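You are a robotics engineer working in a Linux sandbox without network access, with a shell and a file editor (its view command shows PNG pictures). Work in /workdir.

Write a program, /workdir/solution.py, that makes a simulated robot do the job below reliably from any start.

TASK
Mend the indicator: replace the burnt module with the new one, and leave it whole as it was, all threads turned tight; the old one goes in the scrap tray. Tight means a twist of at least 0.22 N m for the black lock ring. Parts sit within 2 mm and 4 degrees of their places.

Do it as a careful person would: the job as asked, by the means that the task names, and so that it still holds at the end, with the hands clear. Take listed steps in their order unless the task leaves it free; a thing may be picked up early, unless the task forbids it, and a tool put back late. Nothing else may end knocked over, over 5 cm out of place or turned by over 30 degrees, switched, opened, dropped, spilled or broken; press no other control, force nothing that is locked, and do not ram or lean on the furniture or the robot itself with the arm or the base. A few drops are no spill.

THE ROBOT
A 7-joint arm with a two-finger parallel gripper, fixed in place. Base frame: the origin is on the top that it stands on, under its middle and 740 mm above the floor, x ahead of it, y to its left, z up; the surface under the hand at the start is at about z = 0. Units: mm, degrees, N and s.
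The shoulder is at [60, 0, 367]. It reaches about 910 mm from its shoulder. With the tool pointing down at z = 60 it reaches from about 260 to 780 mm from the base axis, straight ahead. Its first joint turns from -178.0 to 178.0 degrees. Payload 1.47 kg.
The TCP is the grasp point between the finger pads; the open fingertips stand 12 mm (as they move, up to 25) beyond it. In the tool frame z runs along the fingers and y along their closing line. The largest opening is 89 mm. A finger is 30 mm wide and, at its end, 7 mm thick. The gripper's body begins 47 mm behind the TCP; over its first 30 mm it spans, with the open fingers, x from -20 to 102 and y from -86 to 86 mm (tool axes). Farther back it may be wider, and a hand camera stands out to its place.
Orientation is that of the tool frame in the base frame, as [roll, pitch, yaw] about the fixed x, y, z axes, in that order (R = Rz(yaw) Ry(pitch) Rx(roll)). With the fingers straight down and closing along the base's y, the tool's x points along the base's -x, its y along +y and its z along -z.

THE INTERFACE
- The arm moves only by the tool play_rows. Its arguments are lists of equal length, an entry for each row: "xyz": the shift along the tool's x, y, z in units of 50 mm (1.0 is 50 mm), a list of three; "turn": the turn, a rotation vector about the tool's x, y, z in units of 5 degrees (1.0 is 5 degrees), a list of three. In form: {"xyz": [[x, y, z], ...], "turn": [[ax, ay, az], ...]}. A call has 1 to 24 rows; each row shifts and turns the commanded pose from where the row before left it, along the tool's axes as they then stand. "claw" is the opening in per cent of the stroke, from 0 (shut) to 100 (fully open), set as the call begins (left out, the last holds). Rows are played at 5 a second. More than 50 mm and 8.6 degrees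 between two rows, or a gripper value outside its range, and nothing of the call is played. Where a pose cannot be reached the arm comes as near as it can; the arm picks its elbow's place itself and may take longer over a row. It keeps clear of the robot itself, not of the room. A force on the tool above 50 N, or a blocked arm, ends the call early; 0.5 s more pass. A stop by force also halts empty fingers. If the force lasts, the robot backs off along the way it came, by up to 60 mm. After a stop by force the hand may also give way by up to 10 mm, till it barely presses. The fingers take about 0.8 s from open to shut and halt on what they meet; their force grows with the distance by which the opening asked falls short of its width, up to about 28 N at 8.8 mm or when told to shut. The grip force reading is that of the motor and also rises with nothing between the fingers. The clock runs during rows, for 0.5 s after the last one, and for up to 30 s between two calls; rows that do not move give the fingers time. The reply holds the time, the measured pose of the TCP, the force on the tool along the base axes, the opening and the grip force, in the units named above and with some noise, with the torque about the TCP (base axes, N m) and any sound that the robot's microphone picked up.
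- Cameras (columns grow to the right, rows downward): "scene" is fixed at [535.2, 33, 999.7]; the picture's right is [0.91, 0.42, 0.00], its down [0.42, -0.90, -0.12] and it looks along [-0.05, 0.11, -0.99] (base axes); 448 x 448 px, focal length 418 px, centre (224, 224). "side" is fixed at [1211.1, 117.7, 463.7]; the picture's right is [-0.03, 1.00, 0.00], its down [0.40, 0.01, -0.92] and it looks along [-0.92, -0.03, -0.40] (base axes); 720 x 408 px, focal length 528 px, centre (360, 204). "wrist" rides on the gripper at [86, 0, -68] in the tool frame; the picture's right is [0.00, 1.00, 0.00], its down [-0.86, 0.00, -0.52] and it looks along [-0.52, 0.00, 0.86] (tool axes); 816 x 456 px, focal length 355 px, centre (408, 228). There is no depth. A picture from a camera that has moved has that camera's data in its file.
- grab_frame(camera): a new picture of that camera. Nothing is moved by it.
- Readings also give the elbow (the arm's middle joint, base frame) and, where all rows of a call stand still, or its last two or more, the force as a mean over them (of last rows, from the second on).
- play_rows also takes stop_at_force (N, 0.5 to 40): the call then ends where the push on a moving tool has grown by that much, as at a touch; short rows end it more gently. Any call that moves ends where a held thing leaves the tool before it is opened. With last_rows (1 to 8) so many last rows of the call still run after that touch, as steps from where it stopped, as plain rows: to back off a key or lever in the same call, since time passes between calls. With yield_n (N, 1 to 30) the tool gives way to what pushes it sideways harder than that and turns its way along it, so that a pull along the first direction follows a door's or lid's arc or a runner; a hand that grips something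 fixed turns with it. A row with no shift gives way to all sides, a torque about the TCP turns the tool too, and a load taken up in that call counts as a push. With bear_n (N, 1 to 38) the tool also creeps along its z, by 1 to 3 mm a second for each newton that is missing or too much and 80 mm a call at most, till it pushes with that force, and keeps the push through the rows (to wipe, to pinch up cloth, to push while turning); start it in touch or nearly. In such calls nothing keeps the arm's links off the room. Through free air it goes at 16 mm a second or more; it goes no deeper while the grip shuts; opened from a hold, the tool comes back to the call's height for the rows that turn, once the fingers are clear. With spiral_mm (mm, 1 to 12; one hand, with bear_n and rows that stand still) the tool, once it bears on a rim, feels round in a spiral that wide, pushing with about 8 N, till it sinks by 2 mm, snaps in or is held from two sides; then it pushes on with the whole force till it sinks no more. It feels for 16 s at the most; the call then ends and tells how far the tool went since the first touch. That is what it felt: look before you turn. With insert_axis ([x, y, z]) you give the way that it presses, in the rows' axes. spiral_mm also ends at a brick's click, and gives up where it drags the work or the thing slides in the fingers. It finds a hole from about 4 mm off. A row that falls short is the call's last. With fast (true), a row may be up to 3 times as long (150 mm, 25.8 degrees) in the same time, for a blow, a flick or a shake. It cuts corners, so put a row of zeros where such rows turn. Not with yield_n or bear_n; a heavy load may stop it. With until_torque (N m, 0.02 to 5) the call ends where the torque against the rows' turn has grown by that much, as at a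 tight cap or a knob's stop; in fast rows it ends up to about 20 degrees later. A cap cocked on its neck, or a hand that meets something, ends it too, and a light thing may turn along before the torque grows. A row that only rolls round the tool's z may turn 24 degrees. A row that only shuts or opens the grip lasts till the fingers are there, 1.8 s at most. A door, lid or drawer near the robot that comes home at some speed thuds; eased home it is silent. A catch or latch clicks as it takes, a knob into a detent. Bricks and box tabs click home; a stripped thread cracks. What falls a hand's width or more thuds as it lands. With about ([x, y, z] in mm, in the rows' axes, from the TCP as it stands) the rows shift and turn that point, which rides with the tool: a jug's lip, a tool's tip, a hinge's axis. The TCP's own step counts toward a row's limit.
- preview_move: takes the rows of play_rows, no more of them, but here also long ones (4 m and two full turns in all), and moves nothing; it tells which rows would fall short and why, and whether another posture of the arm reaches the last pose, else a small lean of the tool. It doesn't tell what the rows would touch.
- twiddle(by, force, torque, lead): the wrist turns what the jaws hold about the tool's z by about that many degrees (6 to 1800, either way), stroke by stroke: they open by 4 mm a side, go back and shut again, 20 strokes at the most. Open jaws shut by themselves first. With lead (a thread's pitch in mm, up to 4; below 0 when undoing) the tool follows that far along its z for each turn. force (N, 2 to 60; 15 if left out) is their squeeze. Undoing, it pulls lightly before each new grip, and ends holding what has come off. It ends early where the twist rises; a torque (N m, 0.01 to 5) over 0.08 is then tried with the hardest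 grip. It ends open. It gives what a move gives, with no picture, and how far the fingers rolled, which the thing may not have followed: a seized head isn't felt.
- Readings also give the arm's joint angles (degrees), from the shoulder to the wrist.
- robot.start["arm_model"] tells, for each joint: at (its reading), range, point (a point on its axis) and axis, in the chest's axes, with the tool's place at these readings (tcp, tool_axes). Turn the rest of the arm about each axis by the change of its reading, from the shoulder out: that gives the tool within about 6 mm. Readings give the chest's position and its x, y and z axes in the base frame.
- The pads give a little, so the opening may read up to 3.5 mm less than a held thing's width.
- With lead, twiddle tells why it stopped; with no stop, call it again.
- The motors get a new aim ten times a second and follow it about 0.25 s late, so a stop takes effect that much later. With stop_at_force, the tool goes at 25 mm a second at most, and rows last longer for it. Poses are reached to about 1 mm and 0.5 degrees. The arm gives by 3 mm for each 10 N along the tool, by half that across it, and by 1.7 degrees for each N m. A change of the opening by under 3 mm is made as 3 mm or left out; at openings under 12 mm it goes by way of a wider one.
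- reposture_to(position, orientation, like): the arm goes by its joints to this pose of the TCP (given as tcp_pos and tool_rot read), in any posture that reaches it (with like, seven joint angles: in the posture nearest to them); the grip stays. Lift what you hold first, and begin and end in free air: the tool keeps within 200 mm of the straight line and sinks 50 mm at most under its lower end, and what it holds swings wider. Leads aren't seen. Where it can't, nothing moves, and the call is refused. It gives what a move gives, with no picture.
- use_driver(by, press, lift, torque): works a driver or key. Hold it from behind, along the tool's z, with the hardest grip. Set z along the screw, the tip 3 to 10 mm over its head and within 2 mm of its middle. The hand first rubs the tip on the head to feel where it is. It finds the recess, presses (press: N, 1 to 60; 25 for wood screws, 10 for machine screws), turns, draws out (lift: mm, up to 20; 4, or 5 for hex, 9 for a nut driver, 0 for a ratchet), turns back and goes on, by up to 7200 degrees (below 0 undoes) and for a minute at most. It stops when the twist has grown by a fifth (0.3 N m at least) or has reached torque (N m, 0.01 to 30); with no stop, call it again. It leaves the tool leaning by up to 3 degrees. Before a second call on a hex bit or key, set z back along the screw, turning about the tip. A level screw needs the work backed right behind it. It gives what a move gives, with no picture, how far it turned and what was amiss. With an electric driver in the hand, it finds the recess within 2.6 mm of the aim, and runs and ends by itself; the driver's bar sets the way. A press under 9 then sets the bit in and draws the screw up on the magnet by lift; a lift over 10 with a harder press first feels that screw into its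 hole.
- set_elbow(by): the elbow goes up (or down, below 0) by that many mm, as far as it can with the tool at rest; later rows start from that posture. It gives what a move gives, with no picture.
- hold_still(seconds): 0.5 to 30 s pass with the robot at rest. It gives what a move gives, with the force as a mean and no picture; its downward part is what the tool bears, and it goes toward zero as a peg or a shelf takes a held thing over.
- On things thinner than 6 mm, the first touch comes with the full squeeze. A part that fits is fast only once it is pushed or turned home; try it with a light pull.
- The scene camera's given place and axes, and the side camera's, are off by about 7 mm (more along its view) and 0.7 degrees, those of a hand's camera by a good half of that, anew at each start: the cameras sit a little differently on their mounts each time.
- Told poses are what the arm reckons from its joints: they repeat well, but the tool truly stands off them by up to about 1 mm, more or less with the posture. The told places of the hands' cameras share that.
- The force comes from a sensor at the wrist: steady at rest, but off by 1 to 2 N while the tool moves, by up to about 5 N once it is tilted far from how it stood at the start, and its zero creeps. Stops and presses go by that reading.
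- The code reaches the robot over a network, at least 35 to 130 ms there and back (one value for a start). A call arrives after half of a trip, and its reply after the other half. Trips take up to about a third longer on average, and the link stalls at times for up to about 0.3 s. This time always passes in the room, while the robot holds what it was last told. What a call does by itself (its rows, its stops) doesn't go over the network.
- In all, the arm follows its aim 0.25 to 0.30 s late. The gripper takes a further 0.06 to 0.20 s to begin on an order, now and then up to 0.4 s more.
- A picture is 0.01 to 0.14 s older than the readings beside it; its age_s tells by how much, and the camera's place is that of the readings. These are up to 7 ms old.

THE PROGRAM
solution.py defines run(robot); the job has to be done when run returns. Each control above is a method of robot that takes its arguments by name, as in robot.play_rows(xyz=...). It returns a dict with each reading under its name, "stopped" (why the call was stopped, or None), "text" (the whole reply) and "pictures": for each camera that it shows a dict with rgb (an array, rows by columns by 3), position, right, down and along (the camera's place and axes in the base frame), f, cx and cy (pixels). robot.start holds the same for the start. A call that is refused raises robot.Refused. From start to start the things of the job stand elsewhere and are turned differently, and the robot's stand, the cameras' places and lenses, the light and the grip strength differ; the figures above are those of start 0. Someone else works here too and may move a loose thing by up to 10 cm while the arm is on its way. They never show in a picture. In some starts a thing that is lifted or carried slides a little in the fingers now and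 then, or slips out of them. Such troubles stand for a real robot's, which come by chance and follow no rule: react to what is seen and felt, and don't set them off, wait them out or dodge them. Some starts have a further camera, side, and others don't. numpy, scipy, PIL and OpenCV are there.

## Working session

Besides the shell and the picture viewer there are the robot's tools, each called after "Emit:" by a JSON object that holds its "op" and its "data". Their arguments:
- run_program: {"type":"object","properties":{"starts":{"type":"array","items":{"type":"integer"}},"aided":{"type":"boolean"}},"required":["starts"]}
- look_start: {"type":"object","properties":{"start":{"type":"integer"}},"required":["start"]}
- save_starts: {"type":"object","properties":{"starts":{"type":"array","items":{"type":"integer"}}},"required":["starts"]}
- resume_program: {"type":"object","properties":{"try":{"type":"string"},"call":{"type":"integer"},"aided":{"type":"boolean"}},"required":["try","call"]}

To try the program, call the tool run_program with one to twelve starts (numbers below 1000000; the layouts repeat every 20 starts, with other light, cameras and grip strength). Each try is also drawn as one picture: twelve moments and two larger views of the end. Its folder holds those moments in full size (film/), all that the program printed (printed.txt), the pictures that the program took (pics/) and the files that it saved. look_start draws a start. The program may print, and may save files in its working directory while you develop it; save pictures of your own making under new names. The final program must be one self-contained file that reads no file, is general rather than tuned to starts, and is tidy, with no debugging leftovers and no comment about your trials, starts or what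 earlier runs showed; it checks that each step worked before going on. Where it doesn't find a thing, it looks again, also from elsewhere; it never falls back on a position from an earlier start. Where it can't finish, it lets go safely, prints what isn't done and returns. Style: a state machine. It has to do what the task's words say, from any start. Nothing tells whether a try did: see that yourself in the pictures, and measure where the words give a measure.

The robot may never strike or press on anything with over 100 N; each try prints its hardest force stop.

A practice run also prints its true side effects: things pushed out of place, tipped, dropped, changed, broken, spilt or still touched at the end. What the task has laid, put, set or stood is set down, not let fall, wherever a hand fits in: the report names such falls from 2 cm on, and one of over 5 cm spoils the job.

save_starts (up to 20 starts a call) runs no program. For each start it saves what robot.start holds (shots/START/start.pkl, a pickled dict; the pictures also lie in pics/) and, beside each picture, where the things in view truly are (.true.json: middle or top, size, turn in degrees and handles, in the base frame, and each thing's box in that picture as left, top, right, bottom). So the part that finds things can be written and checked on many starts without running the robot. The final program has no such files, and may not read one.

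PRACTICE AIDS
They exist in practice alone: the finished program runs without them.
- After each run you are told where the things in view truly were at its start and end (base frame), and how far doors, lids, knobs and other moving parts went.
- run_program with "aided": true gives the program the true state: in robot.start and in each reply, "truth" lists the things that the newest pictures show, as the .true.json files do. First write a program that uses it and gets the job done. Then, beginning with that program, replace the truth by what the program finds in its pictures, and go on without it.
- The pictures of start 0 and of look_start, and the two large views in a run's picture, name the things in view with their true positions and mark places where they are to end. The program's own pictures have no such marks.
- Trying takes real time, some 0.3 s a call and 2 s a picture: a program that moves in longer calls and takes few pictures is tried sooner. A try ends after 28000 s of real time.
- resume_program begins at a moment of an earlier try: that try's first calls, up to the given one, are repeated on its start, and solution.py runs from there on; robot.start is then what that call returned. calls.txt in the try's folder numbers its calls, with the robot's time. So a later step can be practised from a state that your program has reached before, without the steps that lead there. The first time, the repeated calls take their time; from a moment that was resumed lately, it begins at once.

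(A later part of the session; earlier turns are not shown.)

```bash
cd /workdir && wc -l src/*.py && cat src/a_arm.py
```

```text
  230 src/a_arm.py
  193 src/b_view.py
  166 src/c_shape.py
  184 src/d_bench.py
  174 src/e_hand.py
  175 src/f_find.py
  288 src/g_job.py
 1410 total
"""Replaces the burnt module of an indicator lamp.

The hand camera is calibrated on the indicator's plate. Every part is then found by laying its
outline on the pictures, and a state machine strips the lamp and builds it up again.
"""
from contextlib import suppress
from enum import Enum, auto
from functools import cached_property
from itertools import chain, product

import cv2
import numpy as np
from numpy.lib.stride_tricks import sliding_window_view
from scipy import ndimage
from scipy.spatial.transform import Rotation

UP = np.array([0.0, 0.0, 1.0])
SHOULDER = np.array([60.0, 0.0, 367.0])
FLANGE = 247.0
STROKE = 89.0
HIGH = 340.0


class Trouble(Exception):
    """A step did not work; the state machine may try it again."""


class Missing(Trouble):
    """A thing was not found, from any side."""


class Dropped(Trouble):
    """The held part has left the fingers."""


# ---------------------------------------------------------------- geometry

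def wrap(angle):
    return (angle + 180.0) % 360.0 - 180.0


def first(items):
    return items[0]


def at(xy, z):
    """Places at the level z."""
    xy = np.asarray(xy, float)[..., :2]
    return np.concatenate([xy, np.broadcast_to(z, xy.shape[:-1])[..., None]], axis=-1)


def apart(here, there):
    """Distance across the table."""
    return np.linalg.norm(np.asarray(here)[..., :2] - np.asarray(there)[..., :2], axis=-1)


def direction(heading, lean=90.0):
    """The unit vector that leans from the vertical towards heading."""
    heading, lean = np.radians([heading, lean])
    return np.array([np.sin(lean) * np.cos(heading), np.sin(lean) * np.sin(heading), np.cos(lean)])


def bearing(vector):
    return float(np.degrees(np.arctan2(vector[1], vector[0])))


def tilt(axis):
    return float(np.degrees(np.arccos(np.clip(axis[2], -1.0, 1.0))))


def radial(pos):
    return bearing(pos[:2] - SHOULDER[:2])


def turned(rotvec):
    return Rotation.from_rotvec(rotvec, degrees=True).as_matrix()


def frame(axis):
    """Some axes whose z is axis."""
    side = np.cross([0.0, 1.0, 0.0] if abs(axis[1]) < 0.9 else [1.0, 0.0, 0.0], axis)
    side /= np.linalg.norm(side)
    return np.stack([side, np.cross(axis, side), axis], axis=1)


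# ---------------------------------------------------------------- the arm

def attitude(heading, pitch=0.0):
    """Tool axes with a level closing line; the camera lies towards heading, and pitch raises it."""
    return Rotation.from_euler('ZYX', [heading, -pitch, 180.0], degrees=True).as_matrix()


def within_reach(pos, heading, pitch):
    """Whether the arm takes a pose with its joints well inside their ranges."""
    flange = pos - FLANGE * attitude(heading, pitch)[:, 2] - SHOULDER
    return np.hypot(*flange[:2]) > 200.0 and np.linalg.norm(flange) < 700.0 and abs(wrap(heading - radial(pos))) < 111.0


def route(start, end, step):
    """Poses on a way that bends round the shoulder; the wrist never rolls through its dead zone."""
    start, end = (np.array([apart(pos, SHOULDER), radial(pos), pos[2], wrap(heading - radial(pos)), pitch])
                  for pos, heading, pitch in (start, end))
    way = end - start
    way[1] = wrap(way[1])
    length = np.linalg.norm([way[0], np.radians(way[1]) * max(start[0], end[0]), way[2]])
    count = int(np.ceil(max(1.0, length / step, np.hypot(way[1] + way[3], way[4]) / 7.5)))
    return [(at(SHOULDER + radius * direction(angle), z), angle + roll, pitch)
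            for radius, angle, z, roll, pitch in np.linspace(start, start + way, count + 1)[1:]]


def fingertip(width):
    """How far the fingertips stand beyond the TCP at an opening."""
    return float(np.interp(width, [22, 32, 40, 48, 58, 70, 89], [25.6, 25.2, 24.6, 23.5, 21.8, 19.0, 12.5]))


def finger_boxes(width, tip, grow=0.0):
    """Boxes (low, high) in the tool frame that hold the fingers."""
    boxes = []
    for half, thick, near, far in ((15.0, 7.5, 0.0, 15.0), (16.0, 13.0, 15.0, 39.0), (18.0, 36.0, 39.0, 73.0)):
        for side in (-1.0, 1.0):
            inner, outer = side * width / 2, side * (width / 2 + thick + grow)
            boxes.append((np.array([-half - grow, min(inner, outer), tip - far]),
                          np.array([half + grow, max(inner, outer), tip - near + grow])))
    return boxes


def box_points(boxes, spacing):
    """Points on the lower face and the two x faces of each box."""
    points = []
    for low, high in boxes:
        x, y, z = (np.linspace(a, b, int((b - a) / spacing) + 2) for a, b in zip(low, high))
        points += product(x, y, z[-1:])
        points += product(x[[0, -1]], y, z[:-1:2])
    return np.array(points)


BODY = box_points([((-20.0, -86.0, -77.0), (102.0, 86.0, -47.0)), ((-55.0, -60.0, -260.0), (115.0, 60.0, -77.0))], 16.0)


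class Arm:
    """Moves in base coordinates, reckoned from the measured pose."""

    def __init__(self, robot):
        self.robot = robot
        self.held_width = None
        self.read(robot.start)

    @property
    def pose(self):
        return self.pos, self.heading, self.pitch

    @property
    def twisted(self):
        """Whether the elbow or the wrist has wandered to one side, where the arm is less exact and may get stuck."""
        return max(abs(self.joints[2]), abs(self.joints[4])) > 30.0

    def read(self, reply):
        self.pos = np.array(reply['tcp_pos'], float)
        self.rot = Rotation.from_euler('xyz', reply['tool_rot'], degrees=True).as_matrix()
        self.pitch, self.heading = -reply['tool_rot'][1], reply['tool_rot'][2]
        self.width = reply['grip_width']
        self.twist = reply['wrist_torque'][2]
        self.joints = reply['joint angles']
        stop = reply.get('stopped') or ''
        if self.held_width is not None and ('left the tool' in stop or self.width < 0.3 * self.held_width):
            self.held_width = None
            raise Dropped('it slipped out of the fingers')
        return stop

    def play(self, xyz, turn, **options):
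        """Plays up to 24 rows; tells whether a stop that was asked for ended them."""
        stop = self.read(self.robot.play_rows(xyz=xyz, turn=turn, **options))
        if stop and 'asked' not in stop:
            raise Trouble(stop)
        return bool(stop)

    def move(self, pos, heading, pitch=0.0, step=30.0, **options):
        poses = route(self.pose, (pos, heading, pitch), step)
        for begin in range(0, len(poses), 23):
            here, rot, xyz, turn = self.pos, self.rot, [], []
            for there, *angles in poses[begin:begin + 23]:
                goal = attitude(*angles)
                xyz.append((rot.T @ (there - here) / 50.0).tolist())
                turn.append((Rotation.from_matrix(rot.T @ goal).as_rotvec(degrees=True) / 5.0).tolist())
                here, rot = there, goal
            if self.play(xyz + [[0, 0, 0]], turn + [[0, 0, 0]], **options):
                return True
        return False

    def settle(self, pos, heading, pitch=0.0):
        """Corrects the pose until it reads as near to pos as the arm's steps allow."""
        for within in (0.35, 0.4, 0.45, 0.55, 0.65, 0.8, 1.0, 2.0):
            if apart(self.pos, pos) < within and abs(self.pos[2] - pos[2]) < 0.6 + within \
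                    and max(abs(wrap(self.heading - heading)), abs(self.pitch - pitch)) < 0.6 + within:
                return
            self.move(pos, heading, pitch, step=15.0)
        raise Trouble('the arm does not reach its aim')

    def feel(self, shift, force, step):
        """Goes straight by shift until the tool is pushed back with force; tells whether it was."""
        count = int(np.ceil(np.linalg.norm(shift) / step))
        row = (self.rot.T @ shift / max(count, 1) / 50.0).tolist()
        chunks = [min(24, count - done) for done in range(0, count, 24)]
        return any(self.play([row] * rows, [[0, 0, 0]] * rows, stop_at_force=force) for rows in chunks)

    def screw(self, angle, lead, step, **options):
        """Rolls about the tool's z, clockwise from above, and advances by lead for each turn."""
        count = int(np.ceil(abs(angle) / step))
        part = angle / count
        return self.play([[0, 0, lead * part / 360.0 / 50.0]] * count, [[0, 0, part / 5.0]] * count, **options)

    def open(self, width):
        self.held_width = None
        self.play([[0, 0, 0]], [[0, 0, 0]], claw=min(100.0, 100.0 * width / STROKE))

    def shut(self):
        self.play([[0, 0, 0]], [[0, 0, 0]], claw=0.0)

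    def rest(self):
        self.read(self.robot.hold_still(seconds=0.5))

    def unfold(self, xy):
        """Goes high above xy, into the posture with the elbow up and the wrist in the middle of its range."""
        self.move(at(self.pos, max(HIGH, self.pos[2])), self.heading, self.pitch)
        heading = radial(xy)
        try:
            self.read(self.robot.reposture_to(position=at(xy, HIGH).tolist(), orientation=[180.0, 0.0, heading],
                                              like=[heading, 0.0, 0.0, 120.0, 0.0, 60.0, 0.0]))
        except self.robot.Refused:
            self.move(at(xy, HIGH), heading)
```

```bash
cd /workdir && cat src/b_view.py src/c_shape.py
```

```text
# ---------------------------------------------------------------- pictures

def crosses_box(eye, points, low, high):
    """Which lines of sight from eye to points pass through a box."""
    way = points - eye
    way = np.where(np.abs(way) < 1e-9, 1e-9, way)
    lower, upper = (low - eye) / way, (high - eye) / way
    enter, leave = np.minimum(lower, upper).max(axis=-1), np.maximum(lower, upper).min(axis=-1)
    return (enter < leave) & (enter < 1.0) & (leave > 0.0)


def firmness(slope):
    """Between 0 for the picture's grain and 1 for a clear edge."""
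    return np.clip((slope - 0.12) / 0.45, 0.0, 1.0)


class View:
    """One picture with its camera; hand is the pose and opening of the gripper that carries the camera."""

    def __init__(self, picture, eye=None, hand=None):
        self.rgb = np.asarray(picture['rgb'], np.float32)
        self.tone = cv2.GaussianBlur(np.sqrt(self.rgb + 12.0), (0, 0), 0.7)
        self.f, self.middle = picture['f'], np.array([picture['cx'], picture['cy']]) - 0.5
        self.told_eye = np.array(picture['position'] if eye is None else eye, float)
        self.told_axes = np.array([picture[name] for name in ('right', 'down', 'along')], float)
        self.hand = hand
        self.remount(np.zeros(6))

    @cached_property
    def coarse(self):
        """The same view at half the size, in which a rough guess still meets the edges."""
        right, down, along = self.axes
        cx, cy = (self.middle + 0.5) / 2
        rgb = cv2.resize(self.rgb, None, fx=0.5, fy=0.5, interpolation=cv2.INTER_AREA)
        return View(dict(rgb=rgb, f=self.f / 2, cx=cx, cy=cy, right=right, down=down, along=along), self.eye, self.hand)

    def remount(self, mount):
        """Corrects the camera by a shift and a turn in its own axes."""
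        self.eye = self.told_eye + mount[:3] @ self.told_axes
        self.axes = turned(mount[3:]) @ self.told_axes

    def project(self, points):
        local = (points - self.eye) @ self.axes.T
        return self.middle + self.f * local[..., :2] / np.maximum(local[..., 2:], 1e-3)

    def cast(self, pixels, z):
        """Where the rays through pixels meet the level z."""
        rays = (pixels - self.middle) / self.f @ self.axes[:2] + self.axes[2]
        return self.eye + rays * (z - self.eye[2]) / np.minimum(rays[..., 2:], -1e-3)

    def scale(self, point):
        """Pixels for each mm at a point."""
        return self.f / max((point - self.eye) @ self.axes[2], 40.0)

    def sample(self, image, pixels):
        """The image's values at rows of pixels; zero outside it."""
        return cv2.remap(image, np.clip(pixels, -9.0, 9000.0).astype(np.float32), None, cv2.INTER_LINEAR)

    def sees(self, points):
        """Which points lie in the picture and are not behind a finger."""
        pixels = self.project(points)
        seen = np.all((pixels > 4.0) & (pixels < np.array(self.rgb.shape[1::-1]) - 5.0), axis=-1)
        if self.hand is not None:
            pos, rot, width = self.hand
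            eye, local = (self.eye - pos) @ rot, (points - pos) @ rot
            for low, high in finger_boxes(width - 0.6, fingertip(width), 1.8):
                seen &= ~crosses_box(eye, local, low, high)
        return seen

    @cached_property
    def colours(self):
        hue, vivid, bright = cv2.split(cv2.cvtColor(cv2.GaussianBlur(self.rgb, (0, 0), 0.8) / 255.0, cv2.COLOR_RGB2HSV))
        mat = (hue > 145) & (hue < 203) & (vivid > 0.2) & (bright > 0.08)
        usual = np.median(bright[mat]) if mat.any() else 0.35
        masks = {'mat': mat,
                 'amber': (hue > 16) & (hue < 37) & (vivid > 0.5) & (bright > 0.28),
                 'yellow': (hue > 38) & (hue < 58) & (vivid > 0.42) & (bright > 0.15),
                 'red': ((hue < 12) | (hue > 345)) & (vivid > 0.42) & (bright > 0.15),
                 'pale': (vivid < 0.27) & (bright > 0.85 * usual),
                 'dark': ~mat & (vivid < 0.55) & (bright < 1.15 * usual)}
        return {name: mask.astype(np.float32) for name, mask in masks.items()}

    @cached_property
    def field(self):
        """Edges as vectors at twice their normal's angle, so that clutter cancels along a line."""
        dx, dy = (cv2.Sobel(self.tone, -1, *order) / 8.0 for order in ((1, 0), (0, 1)))
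        xx, yy, xy = (cv2.GaussianBlur(part.sum(axis=2), (0, 0), 0.6) for part in (dx * dx, dy * dy, dx * dy))
        return np.stack([xx - yy, 2.0 * xy], axis=2) * (firmness(np.sqrt(xx + yy)) / (xx + yy + 1e-9))[..., None]

    def normals(self, points, tangents):
        pixels = self.project(points)
        along = self.project(points + 0.1 * tangents) - pixels
        return pixels, along[:, ::-1] * [1.0, -1.0] / (np.linalg.norm(along, axis=1, keepdims=True) + 1e-9)

    def scan(self, points, tangents, reach):
        """Slides model lines over the picture; gives the share of them on edges at best, and that shift."""
        seen = self.sees(points)
        if seen.sum() < max(10, 0.4 * len(points)):
            return 0.0, np.zeros(2)
        pixels, normals = self.normals(points[seen], tangents[seen])
        cells, reach = np.round(pixels).astype(int), int(reach)
        low, high = cells.min(axis=0), cells.max(axis=0)
        patch = cv2.warpAffine(self.field, np.float32([[1, 0, reach - low[0]], [0, 1, reach - low[1]]]),
                               tuple((high - low + 2 * reach + 1).tolist()), flags=cv2.INTER_NEAREST)
        windows = sliding_window_view(patch, (2 * reach + 1,) * 2, axis=(0, 1))[tuple((cells - low).T[::-1])]
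        wanted = np.stack([normals[:, 0] ** 2 - normals[:, 1] ** 2, 2.0 * normals.prod(axis=1)], axis=1)
        scores = np.tensordot(wanted.astype(np.float32), windows, 2) / max(len(cells), 0.75 * len(points))
        row, column = np.unravel_index(scores.argmax(), scores.shape)
        return float(scores[row, column]), np.array([column - reach, row - reach], float)

    def edges(self, points, tangents, reach):
        """For points of model lines: the nearest edge across each, its normal and its firmness."""
        pixels, normals = self.normals(points, tangents)
        steps = np.arange(-np.ceil(2 * reach) - 2, np.ceil(2 * reach) + 3) / 2.0
        line, along = pixels[:, None] + steps[:, None] * normals[:, None], normals[:, None, ::-1] * [-1.0, 1.0]
        colour = sum(self.sample(self.tone, line + s * along) for s in (-1.2, 0.0, 1.2)) / 3.0
        slope = np.linalg.norm(colour[:, 2:] - colour[:, :-2], axis=2)
        before, peak, after = slope[:, :-2], slope[:, 1:-1], slope[:, 2:]
        merit = (peak >= before) * (peak > after) * np.sqrt(np.minimum(peak, 2.5)) * np.exp(-(steps[2:-2] / reach) ** 2)
        pick = np.arange(len(points)), merit.argmax(axis=1)
        bend = np.minimum(before[pick] - 2 * peak[pick] + after[pick], -1e-6)
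        offsets = steps[2:-2][pick[1]] + 0.25 * np.clip((before[pick] - after[pick]) / bend, -1, 1)
        return pixels + offsets[:, None] * normals, normals, firmness(peak[pick]) * (merit[pick] > 0)

    def cover(self, points):
        """A mask of all that lies within the outline of points."""
        mask = np.zeros(self.rgb.shape[:2], np.uint8)
        hull = cv2.convexHull(np.round(np.clip(self.project(points), -3000, 3000)).astype(np.int32))
        return cv2.fillConvexPoly(mask, hull, 1) > 0

    def patches(self, mask, z, least, most):
        """The middles, at the level z, of the mask's patches whose area in square mm lies between two limits."""
        _, _, stats, pixels = cv2.connectedComponentsWithStats(mask.astype(np.uint8))
        return [middle for middle, area in zip(self.cast(pixels[1:], z), stats[1:, cv2.CC_STAT_AREA])
                if least < area / self.scale(middle) ** 2 < most and apart(middle, SHOULDER) < 900.0]


class Eyes:
    """Takes pictures. The hand camera's place is reckoned from the TCP and corrected by mount."""

    def __init__(self, arm):
        self.arm, self.mount = arm, np.zeros(6)
        self.lever = None

    def look(self):
        arm = self.arm
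        arm.rest()
        picture = arm.robot.grab_frame(camera='wrist')['pictures']['wrist']
        axes = np.array([picture[name] for name in ('right', 'down', 'along')], float)
        if self.lever is None:
            self.lever = axes @ (picture['position'] - arm.pos)
        view = View(picture, arm.pos + self.lever @ axes, (arm.pos, arm.rot, arm.width))
        view.remount(self.mount)
        return view

    def overview(self):
        return View(self.arm.robot.grab_frame(camera='scene')['pictures']['scene'])


def align(views, lines, place, spread, reaches, start=None):
    """Fits parameters so that model lines lie on the edges of the views.

    lines(values, view) gives points and tangents in the model's own frame, and place(values, view, points)
    puts such points into the base frame. spread tells how far each parameter may stray from start."""
    spread = np.array(spread, float)
    values = start = np.zeros(len(spread)) if start is None else start
    for reach in reaches:
        matches = []
        for view in views:
            points, tangents = lines(values, view)
            world = place(values, view, points)
            tangents, seen = place(values, view, points + tangents) - world, view.sees(world)
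            if seen.sum() >= 8:
                matches.append((view, points[seen], *view.edges(world[seen], tangents[seen], reach)))
        if not matches:
            break

        def misses(trial):
            return np.concatenate([((view.project(place(trial, view, points)) - found) * normals).sum(axis=1)
                                   for view, points, found, normals, _ in matches])

        trust = np.concatenate([match[4] for match in matches])
        miss = misses(values)
        slope = np.stack([(misses(values + 0.01 * unit) - miss) / 0.01 for unit in np.eye(len(values))], axis=1)
        step = np.zeros(len(values))
        for _ in range(4):
            weight = trust / (1.0 + ((miss + slope @ step) / (0.3 * reach)) ** 2) ** 2
            step = -np.linalg.solve(slope.T @ (weight[:, None] * slope) + np.diag(spread ** -2),
                                    slope.T @ (weight * miss) + (values - start) / spread ** 2)
        values = values + step
    return values


# ---------------------------------------------------------------- the parts

class Shape:
    """A round body, given by its cross-section: (radius, height) corners, anticlockwise from its foot.

    Its own frame has the origin halfway up its axis. marks are circles drawn on its ends."""

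    def __init__(self, section, marks=()):
        self.corners = np.array(section, float)
        self.radius, self.height = self.corners.max(axis=0)
        self.corners[:, 1] -= self.height / 2
        self.marks = [(r, z - self.height / 2) for r, z in marks]
        sides = np.roll(self.corners, -1, axis=0) - self.corners
        self.normals = sides[:, ::-1] * [1.0, -1.0] / np.linalg.norm(sides, axis=1, keepdims=True)
        self.solid = np.zeros((int(self.height * 8) + 17, int(self.radius * 8) + 9), np.uint8)
        cv2.fillPoly(self.solid, [np.round((self.corners + [0, self.height / 2 + 1]) * 8).astype(np.int32)], 1)
        self.hull = np.array([r * direction(angle) + z * UP for r, z in self.corners for angle in range(0, 360, 20)])

    def depth(self, axis):
        """How far the body reaches below its middle."""
        return -float((self.hull @ frame(axis)[2]).min())

    def contains(self, points):
        column = np.minimum(np.hypot(points[..., 0], points[..., 1]) * 8 + 0.5, self.solid.shape[1] - 1)
        row = np.clip((points[..., 2] + self.height / 2 + 1) * 8 + 0.5, 0, self.solid.shape[0] - 1)
        return self.solid[row.astype(int), column.astype(int)] > 0

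    def hides(self, eye, points):
        """Which points the body hides from eye."""
        way = eye - points
        way /= np.linalg.norm(way, axis=1, keepdims=True)
        size = np.hypot(self.radius, self.height / 2)
        depth = np.maximum(np.linspace(-size, size, 48) - (points * way).sum(axis=1, keepdims=True), 0.0)
        return self.contains(points[:, None] + depth[..., None] * way[:, None]).any(axis=1)

    def lines(self, eye, spacing=1.3):
        """The outline, rims and marks that show from eye, as points and tangents."""
        away, facing = np.hypot(eye[0], eye[1]) + 1e-6, np.arctan2(eye[1], eye[0])
        found = []

        def add(r, z, angle, normal, tangent=None):
            r, z, angle = np.broadcast_arrays(r, z, angle + facing)
            out = np.stack([np.cos(angle), np.sin(angle), 0 * angle], axis=1)
            points = r[:, None] * out + z[:, None] * UP
            way = out[:, [1, 0, 2]] * [-1.0, 1.0, 0.0] if tangent is None else tangent[0] * out + tangent[1] * UP
            found.append((points, way, points + 0.35 * (normal[0] * out + normal[1] * UP)))

        def circle(r):
            return np.linspace(-np.pi, np.pi, int(2 * np.pi * r / spacing), endpoint=False)

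        for k, (r, z) in enumerate(self.corners):
            before, after = self.normals[k - 1], self.normals[k]
            if r > 0 and before[0] * after[1] > before[1] * after[0]:
                angle = circle(r)
                lit = [n[0] * (away * np.cos(angle) - r) + n[1] * (eye[2] - z) > 0 for n in (before, after)]
                add(r, z, angle[lit[0] | lit[1] if before @ after < 0.82 else lit[0] ^ lit[1]], before + after)
            cosine = (r - after[1] * (eye[2] - z) / after[0]) / away if after[0] > 0.01 else 1.0
            if abs(cosine) < 1:
                side = self.corners[(k + 1) % len(self.corners)] - (r, z)
                count = max(1, int(np.linalg.norm(side) * away / np.linalg.norm(eye) / spacing))
                s = (np.arange(count) + 0.5) / count
                for angle in (np.arccos(cosine), -np.arccos(cosine)):
                    add(r + s * side[0], z + s * side[1], angle, after, side / np.linalg.norm(side))
        for r, z in self.marks:
            if (eye[2] - z) * z > 0:
                add(r, z, circle(r), (0.0, 2.0 * np.sign(z)))
        points, tangents, lifted = (np.concatenate(column) for column in zip(*found))
        seen = ~self.hides(eye, lifted)
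        return points[seen], tangents[seen]


def arc(r, z, radius, steps):
    """Corners of a rounded upper edge about (r, z)."""
    return [(r + radius * np.cos(angle), z + radius * np.sin(angle)) for angle in np.linspace(0, np.pi / 2, steps)]


class Part:
    """A part of the lamp, and where it was last known to be; centre is None while that isn't on the bench.

    width is what the jaws read on it, seat the height of its foot when it is put into the lamp, bite how far
    past its middle the fingertips reach, and colour a mask with the least share of the part that it covers."""

    def __init__(self, name, shape, width, seat, bite, colour):
        self.name, self.shape, self.width, self.seat, self.bite, self.colour = name, shape, width, seat, bite, colour
        self.centre, self.axis, self.fellows = None, UP, []

    def standing(self, xy, foot):
        """Its middle when it stands upright at that level."""
        return at(xy, foot + self.shape.height / 2)

    def hull(self, centre, axis):
        return centre + self.shape.hull @ frame(axis).T

    def top(self, points, margin):
        if self.centre is None:
            return np.zeros(len(points))
        reach = apart(self.hull(self.centre, self.axis), self.centre).max()
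        return (apart(points, self.centre) < reach + margin) * (self.centre[2] + self.shape.depth(-self.axis))

    def screens(self, centre):
        """The other parts that are near enough to hide some of it."""
        return [other for other in self.fellows if other.centre is not None
                and apart(other.centre, centre) < self.shape.radius + other.shape.radius + 15.0
                and other.centre[2] + other.shape.height / 2 > centre[2] - self.shape.height / 2]

    def lines(self, view, centre, rot, spacing=1.3):
        """The points and tangents that show in a view, in its own frame."""
        points, tangents = self.shape.lines((view.eye - centre) @ rot, spacing)
        for other in self.screens(centre):
            axes = frame(other.axis)
            clear = ~other.shape.hides((view.eye - other.centre) @ axes, (centre + points @ rot.T - other.centre) @ axes)
            points, tangents = points[clear], tangents[clear]
        return points, tangents

    def scan(self, view, centre, axis, reach):
        """The best match within reach of centre, at the same height: its score and its place."""
        rot, scale = frame(axis), view.scale(centre)
        points, tangents = self.lines(view, centre, rot, max(1.3, 2.5 / scale))
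        score, shift = view.scan(centre + points @ rot.T, tangents @ rot.T, reach * scale)
        return score, view.cast(view.project(centre) + shift, centre[2])

    def fit(self, views, centre, axis, spread, reaches=(6, 4, 3, 2.5, 2, 1.5, 1.5), axes=np.eye(3)):
        """Refines a pose; spread limits its shift along and its turn about each of axes."""
        rest = frame(axis)

        def pose(values):
            return centre + axes @ values[:3], turned(axes @ values[3:]) @ rest

        def place(values, view, points):
            middle, rot = pose(values)
            return middle + points @ rot.T

        middle, rot = pose(align(views, lambda values, view: self.lines(view, *pose(values)), place, spread, reaches))
        return middle, rot[:, 2]

    def likeness(self, view, centre, axis):
        """How well the picture shows the part in this pose, from 0 to 1."""
        score = self.scan(view, centre, axis, 0.0)[0]
        whole = view.cover(self.hull(centre, axis))
        if score <= 0.0 or not whole.any():
            return 0.0
        bare = whole.copy()
        for other in self.screens(centre):
            bare &= ~view.cover(other.hull(other.centre, other.axis))
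        name, least = self.colour
        return score * min(1.0, view.colours[name][bare if bare.sum() > 0.15 * whole.sum() else whole].mean() / least)


def lamp_parts():
    module = Shape([(0, 0), (11, 0), (11, 13.4), (0, 13.4)], [(5.3, 13.4)])
    reflector = Shape([(14.3, 0), (17.7, 0), (17.7, 18), (15.1, 18), (15.1, 24), (14, 24), (7.2, 15.4), (14.3, 15)])
    diffuser = Shape([(15.6, 0), (17.8, 0), (17.8, 12.5), (15.1, 15.7), (0, 15.7), (0, 7), (15.6, 7)])
    dome = Shape([(19, 0), (24.5, 0), *arc(23.5, 2.3, 1.0, 4), (21.1, 3.3), *arc(11.1, 33, 10.0, 8),
                  (0, 43), (0, 41), (12, 41), (19, 33)])
    ring = Shape([(25.1, 0), (28.7, 0), (28.7, 16), (21.7, 16), (21.7, 12), (25.1, 12)])
    parts = (Part('new module', module, 22.0, 44.0, 0.7, ('pale', 0.15)),
             Part('burnt module', module, 22.0, 44.0, 0.7, ('dark', 0.5)),
             Part('reflector', reflector, 35.3, 44.0, 6.0, ('pale', 0.1)),
             Part('diffuser', diffuser, 35.7, 62.0, 4.9, ('pale', 0.85)),
             Part('dome', dome, 42.0, 44.0, 7.5, ('amber', 0.4)),
             Part('lock ring', ring, 57.6, 40.0, 6.0, ('dark', 0.25)))
    for part in parts:
        part.fellows = [other for other in parts if other is not part]
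    return parts
```

```bash
cd /workdir && cat src/d_bench.py src/e_hand.py
```

```text
# ---------------------------------------------------------------- the bench

def rectangle(half, z):
    """Points and tangents along the sides of a level rectangle."""
    points, tangents = [], []
    for k, side in product((0, 1), (-1.0, 1.0)):
        along, across = np.eye(3)[k], np.eye(3)[1 - k]
        steps = np.arange(4.0 - half[k], half[k] - 3.9, 2.5)
        points.append(steps[:, None] * along + side * half[1 - k] * across + z * UP)
        tangents.append(np.tile(along, (len(steps), 1)))
    return np.vstack(points), np.vstack(tangents)


class Fixture:
    """A thing that stands flat on the table; pose is its x, y and yaw.

    It is sought where a patch of its colour has about the right size, and told by its edges."""

    def __init__(self, name, colour):
        self.name, self.colour, self.pose = name, colour, None

    @staticmethod
    def place(pose, points):
        return at(pose, 0.0) + points @ turned(pose[2] * UP).T

    @staticmethod
    def local(pose, points):
        return (points - at(pose, 0.0)) @ turned(pose[2] * UP)

    def inside(self, points, half, margin=0.0):
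        return np.all(np.abs(self.local(self.pose, points)[..., :2]) < np.add(half, margin), axis=-1)

    def match(self, view, pose, reach):
        """The best match within reach of pose: its score and its pose."""
        points, tangents = self.lines(self.local(pose, view.eye))
        middle = at(pose, 16.0)
        score, shift = view.scan(self.place(pose, points), tangents @ turned(pose[2] * UP).T, reach * view.scale(middle))
        return score, np.append(view.cast(view.project(middle) + shift, middle[2])[:2], pose[2])

    def refine(self, view, pose):
        pose = align([view], lambda values, _: self.lines(self.local(values, view.eye)),
                     lambda values, _, points: self.place(values, points), (4.0, 4.0, 3.0), (4, 3, 2, 2), pose)
        return self.match(view, pose, 0.0)[0], pose

    def spot(self, view):
        """The score and the pose of the best match anywhere in the view."""
        found = [(0.0, None)]
        for middle in view.patches(view.colours[self.colour], *self.PATCH):
            rough = view.coarse if view.scale(middle) > 1.3 else view
            trials = [self.match(rough, np.append(middle[:2], yaw), self.REACH) for yaw in range(0, 180, 3)]
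            found.append(self.refine(view, max(trials, key=first)[1]))
        return max(found, key=first)


class Lamp(Fixture):
    """The indicator's fixed part: a plate with two clamps that hold the threaded base."""

    HALF, PATCH, REACH = (70.0, 45.0), (70.0, 700.0, 3200.0), 14.0
    STACK = Shape([(0, 0), (30, 0), (30, 52), (22, 52), (22, 88), (0, 88)])
    TIGHT = 35.0

    def __init__(self, dome):
        super().__init__('indicator', 'amber')
        self.dome = dome
        rim = np.array([direction(angle) for angle in range(0, 360, 24)])
        bolts = [(at(xy, 14.5) + 3.5 * rim, np.cross(UP, rim)) for xy in product((-60.0, 60.0), (-35.0, 35.0))]
        self.plate = [np.vstack(column) for column in zip(rectangle(self.HALF, 12.0), *bolts)]
        self.hull = np.array([*product((-72.0, 72.0), (-47.0, 47.0), (0.0, 15.0)), *product((-63.0, 63.0), (-26.0, 26.0), (48.0,))])

    def lines(self, eye):
        """The edges of the plate, its bolts and the upper part of the dome."""
        stack, dome = self.STACK.height / 2 * UP, self.dome.standing((0.0, 0.0), self.dome.seat)
        clear = ~self.STACK.hides(eye - stack, self.plate[0] - stack)
        points, tangents = self.dome.shape.lines(eye - dome, 2.0)
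        upper = points[:, 2] > -9.0
        return np.vstack([self.plate[0][clear], dome + points[upper]]), np.vstack([self.plate[1][clear], tangents[upper]])

    def top(self, points, margin):
        away = apart(points, self.pose) - margin
        return np.select([away < 13.0, away < 26.0, self.inside(points, (63.0, 11.0), margin), self.inside(points, self.HALF, margin)],
                         [48.0, 44.0, 28.0, 12.0])

    def calibrate(self, views, mount, reaches):
        """Fits the camera's mount and the lamp's pose to all views; gives the mount and the middle score."""
        def lines(values, view):
            view.remount(values[:6])
            return self.lines(self.local(values[6:], view.eye))

        def place(values, view, points):
            view.remount(values[:6])
            return self.place(values[6:], points)

        values = align(views, lines, place, (5, 5, 5, 0.5, 0.5, 0.5, 9, 9, 3), reaches, np.append(mount, self.pose))
        self.pose = values[6:]
        for view in views:
            view.remount(values[:6])
        return values[:6], np.median([self.match(view, self.pose, 0.0)[0] for view in views])


class Tray(Fixture):
    HALF, PATCH, REACH = (55.0, 50.0), (12.0, 2000.0, 17000.0), 36.0
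    FLOOR, RIM, WALL = 4.0, 20.0, 3.0
    hull = np.array([*product((-57.0, 57.0), (-52.0, 52.0), (0.0, 21.0))])

    def lines(self, eye):
        return rectangle(self.HALF, self.RIM)

    def top(self, points, margin):
        return np.select([self.inside(points, self.HALF, -self.WALL - margin), self.inside(points, self.HALF, margin)],
                         [self.FLOOR, self.RIM])

    def follow(self, view):
        """Takes the tray's pose from a view; tells whether it shows there."""
        if self.pose is not None and self.match(view, self.pose, 1.5)[0] > 0.55:
            return True
        score, pose = self.spot(view)
        if score > 0.55:
            self.pose = pose
        return score > 0.55


class Bench:
    """How high things stand on the table: those that are known by their shapes, all else as a relief."""

    CELL, UNSEEN = 10.0, 280.0
    STAND = (np.array([-160.0, -120.0]), np.array([135.0, 215.0]), 100.0)

    def __init__(self, lamp, trays, parts):
        self.lamp, self.trays, self.parts = lamp, trays, parts
        self.grid = np.stack(np.meshgrid(np.arange(-400.0, 1101.0, self.CELL), np.arange(-1000.0, 1001.0, self.CELL),
                                         indexing='ij'), axis=-1)
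        self.carved = np.full(self.grid.shape[:2], self.UNSEEN)
        self.relief = self.carved.copy()

    @property
    def fixtures(self):
        return [fixture for fixture in (self.lamp, *self.trays) if fixture.pose is not None]

    def covers(self, view, fixtures, without=None):
        """A mask of these fixtures and of the parts whose places are known."""
        hulls = [fixture.place(fixture.pose, fixture.hull) for fixture in fixtures]
        hulls += [part.hull(part.centre, part.axis) for part in self.parts if part.centre is not None and part is not without]
        masks = [view.cover(hull) for hull in hulls if view.sees(hull).any()]
        return ndimage.binary_dilation(np.any(masks, axis=0), iterations=5) if masks else np.zeros(view.rgb.shape[:2], bool)

    def carve(self, view):
        """Lowers the relief to the lowest level through which the view shows the mat or a known thing."""
        clear = ndimage.binary_opening((view.colours['mat'] > 0) | self.covers(view, self.fixtures), iterations=3)
        for level in np.arange(0.0, self.UNSEEN, 20.0):
            points = at(self.grid, level)
            free = (self.carved > level) & (view.sample(clear.astype(np.float32), view.project(points)) > 0.99)
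            free[free] = view.sees(points[free])
            self.carved[free] = level
        self.relief = ndimage.maximum_filter(self.carved, 3)

    def rise(self, points):
        cells = np.round((points[..., :2] - self.grid[0, 0]) / self.CELL).astype(int)
        return self.relief[tuple(np.clip(cells, 0, np.subtract(self.relief.shape, 1)).T)]

    def top(self, points, margin=0.0, without=None):
        """The height of what stands at points, or within margin of them."""
        low, high, height = self.STAND
        stand = np.all((points[:, :2] > low - margin) & (points[:, :2] < high + margin), axis=1) * height
        things = [thing.top(points, margin) for thing in (*self.fixtures, *self.parts) if thing is not without]
        return np.max([self.rise(points), stand, *things], axis=0)

    def floor(self, xy, without=None):
        return self.top(at(xy, 0.0)[None], 0.0, without)[0]

    def free_spots(self, near):
        """Places with bare mat all round them, the handiest first."""
        points = at(self.grid.reshape(-1, 2), 0.0)
        room = ndimage.distance_transform_edt((self.top(points) <= 0.0).reshape(self.relief.shape)).ravel() * self.CELL
        cost = (apart(points, self.lamp.pose) + 0.3 * apart(points, near) + 3.0 * np.maximum(90.0 - room, 0.0)
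                + 3.0 * np.maximum(np.abs(apart(points, SHOULDER) - 500.0) - 100.0, 0.0))
        return [points[k] for k in np.argsort(cost) if room[k] > 55.0][:200]

    def strays(self, view, part):
        """Where the view shows something small that isn't accounted for."""
        plain = sum(view.colours[name] for name in ('mat', 'yellow', 'red')) > 0
        foreign = ndimage.binary_opening(~plain & ~self.covers(view, [self.lamp], part))
        return [middle for middle in view.patches(foreign, 10.0, 120.0, 5000.0) if view.sees(middle) and self.rise(middle) < 50.0]


# ---------------------------------------------------------------- the hand

def finger_points(width):
    return box_points(finger_boxes(width, fingertip(width)), 7.5)


def righting(lean):
    """The pitch at which a part stands upright whose axis is lean in the tool frame."""
    return float(np.degrees(np.arctan2(lean[0], -lean[2])))


class Hand:
    """Takes the gripper and its load about, clear of all that stands on the bench.

    offset and lean are the middle and the axis of the load in the tool frame."""

    CRUISE, PITCHES = 55.0, (-30.0, 55.0)

    def __init__(self, arm, bench):
        self.arm, self.bench = arm, bench
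        self.load = self.offset = self.lean = None

    def load_pose(self):
        return self.arm.pos + self.arm.rot @ self.offset, self.arm.rot @ self.lean

    def hold(self, part, centre, axis):
        arm = self.arm
        self.load, self.offset, self.lean = part, (centre - arm.pos) @ arm.rot, axis @ arm.rot
        arm.held_width, part.centre = arm.width, None

    def lose(self):
        """Notes that the load lies somewhere under the hand."""
        part, centre = self.load, self.load_pose()[0]
        over_seat = apart(centre, self.bench.lamp.pose) < 10.0
        part.centre, part.axis = part.standing(centre, part.seat if over_seat else self.bench.floor(centre)), UP
        self.load = self.arm.held_width = None

    def outline(self):
        """Points of the fingers and the load, in the tool frame."""
        fingers = finger_points(self.arm.width)
        return fingers if self.load is None else np.vstack([fingers, self.load.hull(self.offset, self.lean)])

    def room(self, points, pos, rot, margin, without=None):
        """How far points of the tool frame are above what stands within margin of them."""
        world = pos + points @ rot.T
        return (world[:, 2] - self.bench.top(world, margin, without)).min()

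    def safe_level(self, poses):
        """The lowest height at which the hand may pass through poses."""
        points, level = np.vstack([BODY, self.outline()]), 0.0
        for pos, heading, pitch in poses:
            world = at(pos, 0.0) + points @ attitude(heading, pitch).T
            level = max(level, (np.maximum(self.bench.top(world, 10.0) + 12.0, self.CRUISE) - world[:, 2]).max())
        return level

    def above(self, pos, heading, pitch):
        return at(pos, max(pos[2], self.safe_level([(pos, heading, pitch)])))

    def rise(self, level):
        arm = self.arm
        if level > arm.pos[2] + 1.0:
            arm.move(at(arm.pos, level), arm.heading, arm.pitch, step=15.0)

    def way_level(self, start, end):
        return self.safe_level([start, *route(start, end, 12.0)])

    def travel(self, pos, heading, pitch):
        """Goes up as far as the way needs, across and down."""
        arm = self.arm
        level = self.way_level(arm.pose, (pos, heading, pitch))
        self.rise(level)
        arm.move(at(pos, max(level, pos[2])), heading, pitch)
        if level > pos[2] + 1.0:
            arm.move(pos, heading, pitch, step=15.0)

    def hover(self, pos, heading, pitch):
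        """Goes to pos, or as little above it as is safe; by way of the lamp to unfold the arm or to spare it a climb."""
        arm, lamp = self.arm, self.bench.lamp.pose
        pos = self.above(pos, heading, pitch)
        if np.linalg.norm([*(arm.pos - pos), wrap(arm.heading - heading), arm.pitch - pitch]) < 2.0:
            return
        goal, hub = (pos, heading, pitch), (self.above(at(lamp, 0.0), radial(lamp), 0.0), radial(lamp), 0.0)
        climb = self.way_level(arm.pose, goal) - max(self.way_level(arm.pose, hub), self.way_level(hub, goal))
        if arm.twisted or climb > 60.0:
            self.travel(*hub)
        if arm.twisted:
            arm.unfold(lamp)
        self.travel(*goal)
        if np.linalg.norm(arm.pos - pos) > 6.0:
            raise Trouble('the arm does not get there')

    def vantage(self, point, distance, wish, shun=None):
        """A free pose that points at point from about that distance, with a heading near wish and unlike shun."""
        options = product(range(-180, 180, 15), range(-30, 41, 10))
        for swing, pitch in sorted(options, key=lambda option: abs(option[0]) + 9.0 * abs(option[1])):
            heading = wish + swing
            pos = point - distance * attitude(heading, pitch)[:, 2]
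            if within_reach(pos, heading, pitch) and (shun is None or abs(wrap(heading - shun)) > 35.0):
                free = self.above(pos, heading, pitch)
                if free[2] < pos[2] + 60.0 and within_reach(free, heading, pitch):
                    return free, heading, pitch
        raise Trouble('there is no way to look there')

    def grip_pose(self, part, wish):
        """A free pose and an opening to take a part with, so that it can be set down as upright as may be."""
        flat = abs(part.axis[2]) > np.cos(np.radians(6.0))
        options = []
        for heading in wish + np.arange(-180.0, 180.0, 15.0) if flat else bearing(part.axis) + np.array([0.0, 180.0]):
            square = righting(part.axis @ attitude(heading))
            for pitch in (*range(-30, 51, 10), *([] if flat or not -30.0 < square < 50.0 else [square])):
                needed = righting(part.axis @ attitude(heading, pitch))
                possible = np.clip(needed, *self.PITCHES)
                cost = abs(wrap(heading - wish)) / 8.0 + abs(pitch) + 1.2 * abs(possible) + 3.0 * abs(needed - possible)
                options += [(cost + 2.0 * lift + 14.0 - gap, heading, pitch, lift, 2.0 * part.shape.radius + gap)
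                            for lift, gap in product((0.0, 2.0, 4.0, 6.0), (14.0, 7.0))]
        for _, heading, pitch, lift, opening in sorted(options):
            rot = attitude(heading, pitch)
            bite = part.bite if part.axis @ rot[:, 2] < -0.8 else 6.0
            pos = part.centre + (bite - fingertip(part.width)) * rot[:, 2] + lift * UP
            fingers = box_points(finger_boxes(opening, fingertip(part.width)), 7.5)
            if within_reach(pos, heading, pitch) and self.room(fingers, pos, rot, 1.5, part) > 0.8 \
                    and self.room(BODY, pos, rot, 8.0) > 8.0 and within_reach(self.above(pos, heading, pitch), heading, pitch):
                return pos, heading, pitch, opening
        raise Trouble('the fingers do not get at it')

    def put_pose(self, spots, wish):
        """A free pose at which the load stands on one of spots, which are ranked."""
        upright = np.clip(righting(self.lean), *self.PITCHES)
        outline, fingers = self.outline(), finger_points(2.0 * self.load.shape.radius + 14.0)
        options = product(range(len(spots)), range(-90, 91, 30), (0, -10, 10, -20, 20))
        for rank, swing, slant in sorted(options, key=lambda option: option[0] + abs(option[1]) / 2.0 + 25.0 * abs(option[2])):
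            spot, heading, pitch = spots[rank], wish + swing, upright + slant
            rot = attitude(heading, pitch)
            pos = at(spot - rot @ self.offset, self.bench.floor(spot) - (outline @ rot[2]).min())
            if within_reach(pos, heading, pitch) and self.room(fingers, pos, rot, 3.0) > -1.0 \
                    and self.room(BODY, pos, rot, 10.0) > 10.0 and within_reach(self.above(pos, heading, pitch), heading, pitch):
                return pos, heading, pitch
        raise Trouble('there is no room to set it down')

    def reach_in(self, pos, heading, pitch):
        """Lowers the open fingers round a part."""
        arm = self.arm
        self.hover(pos, heading, pitch)
        if arm.feel(pos + 1.5 * UP - arm.pos, 5.0, 4.0):
            raise Trouble('the fingers land on something')
        arm.settle(pos, heading, pitch)

    def squeeze(self, part):
        self.arm.shut()
        width = self.arm.width
        if not part.width - 3.0 < width < 2.0 * part.shape.radius + 2.0:
            self.arm.open(width + 10.0)
            raise Trouble(f'the fingers shut at {width:.0f} mm')

    def set_down(self, pos, heading, pitch):
        """Lowers the load till it touches, and lets go if that is where it should."""
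        arm = self.arm
        self.hover(pos, heading, pitch)
        touched = arm.feel((pos[2] + 7.0 - arm.pos[2]) * UP, 4.0, 4.0) or arm.feel(-14.0 * UP, 3.0, 1.0)
        if not touched or arm.pos[2] > pos[2] + 8.0:
            raise Trouble('it does not land where it should')
        self.release()

    def release(self):
        arm, part = self.arm, self.load
        part.centre, part.axis = self.load_pose()
        self.load = None
        arm.open(2.0 * part.shape.radius + 14.0)
        self.clear()

    def clear(self):
        self.rise(self.safe_level([self.arm.pose]))
```

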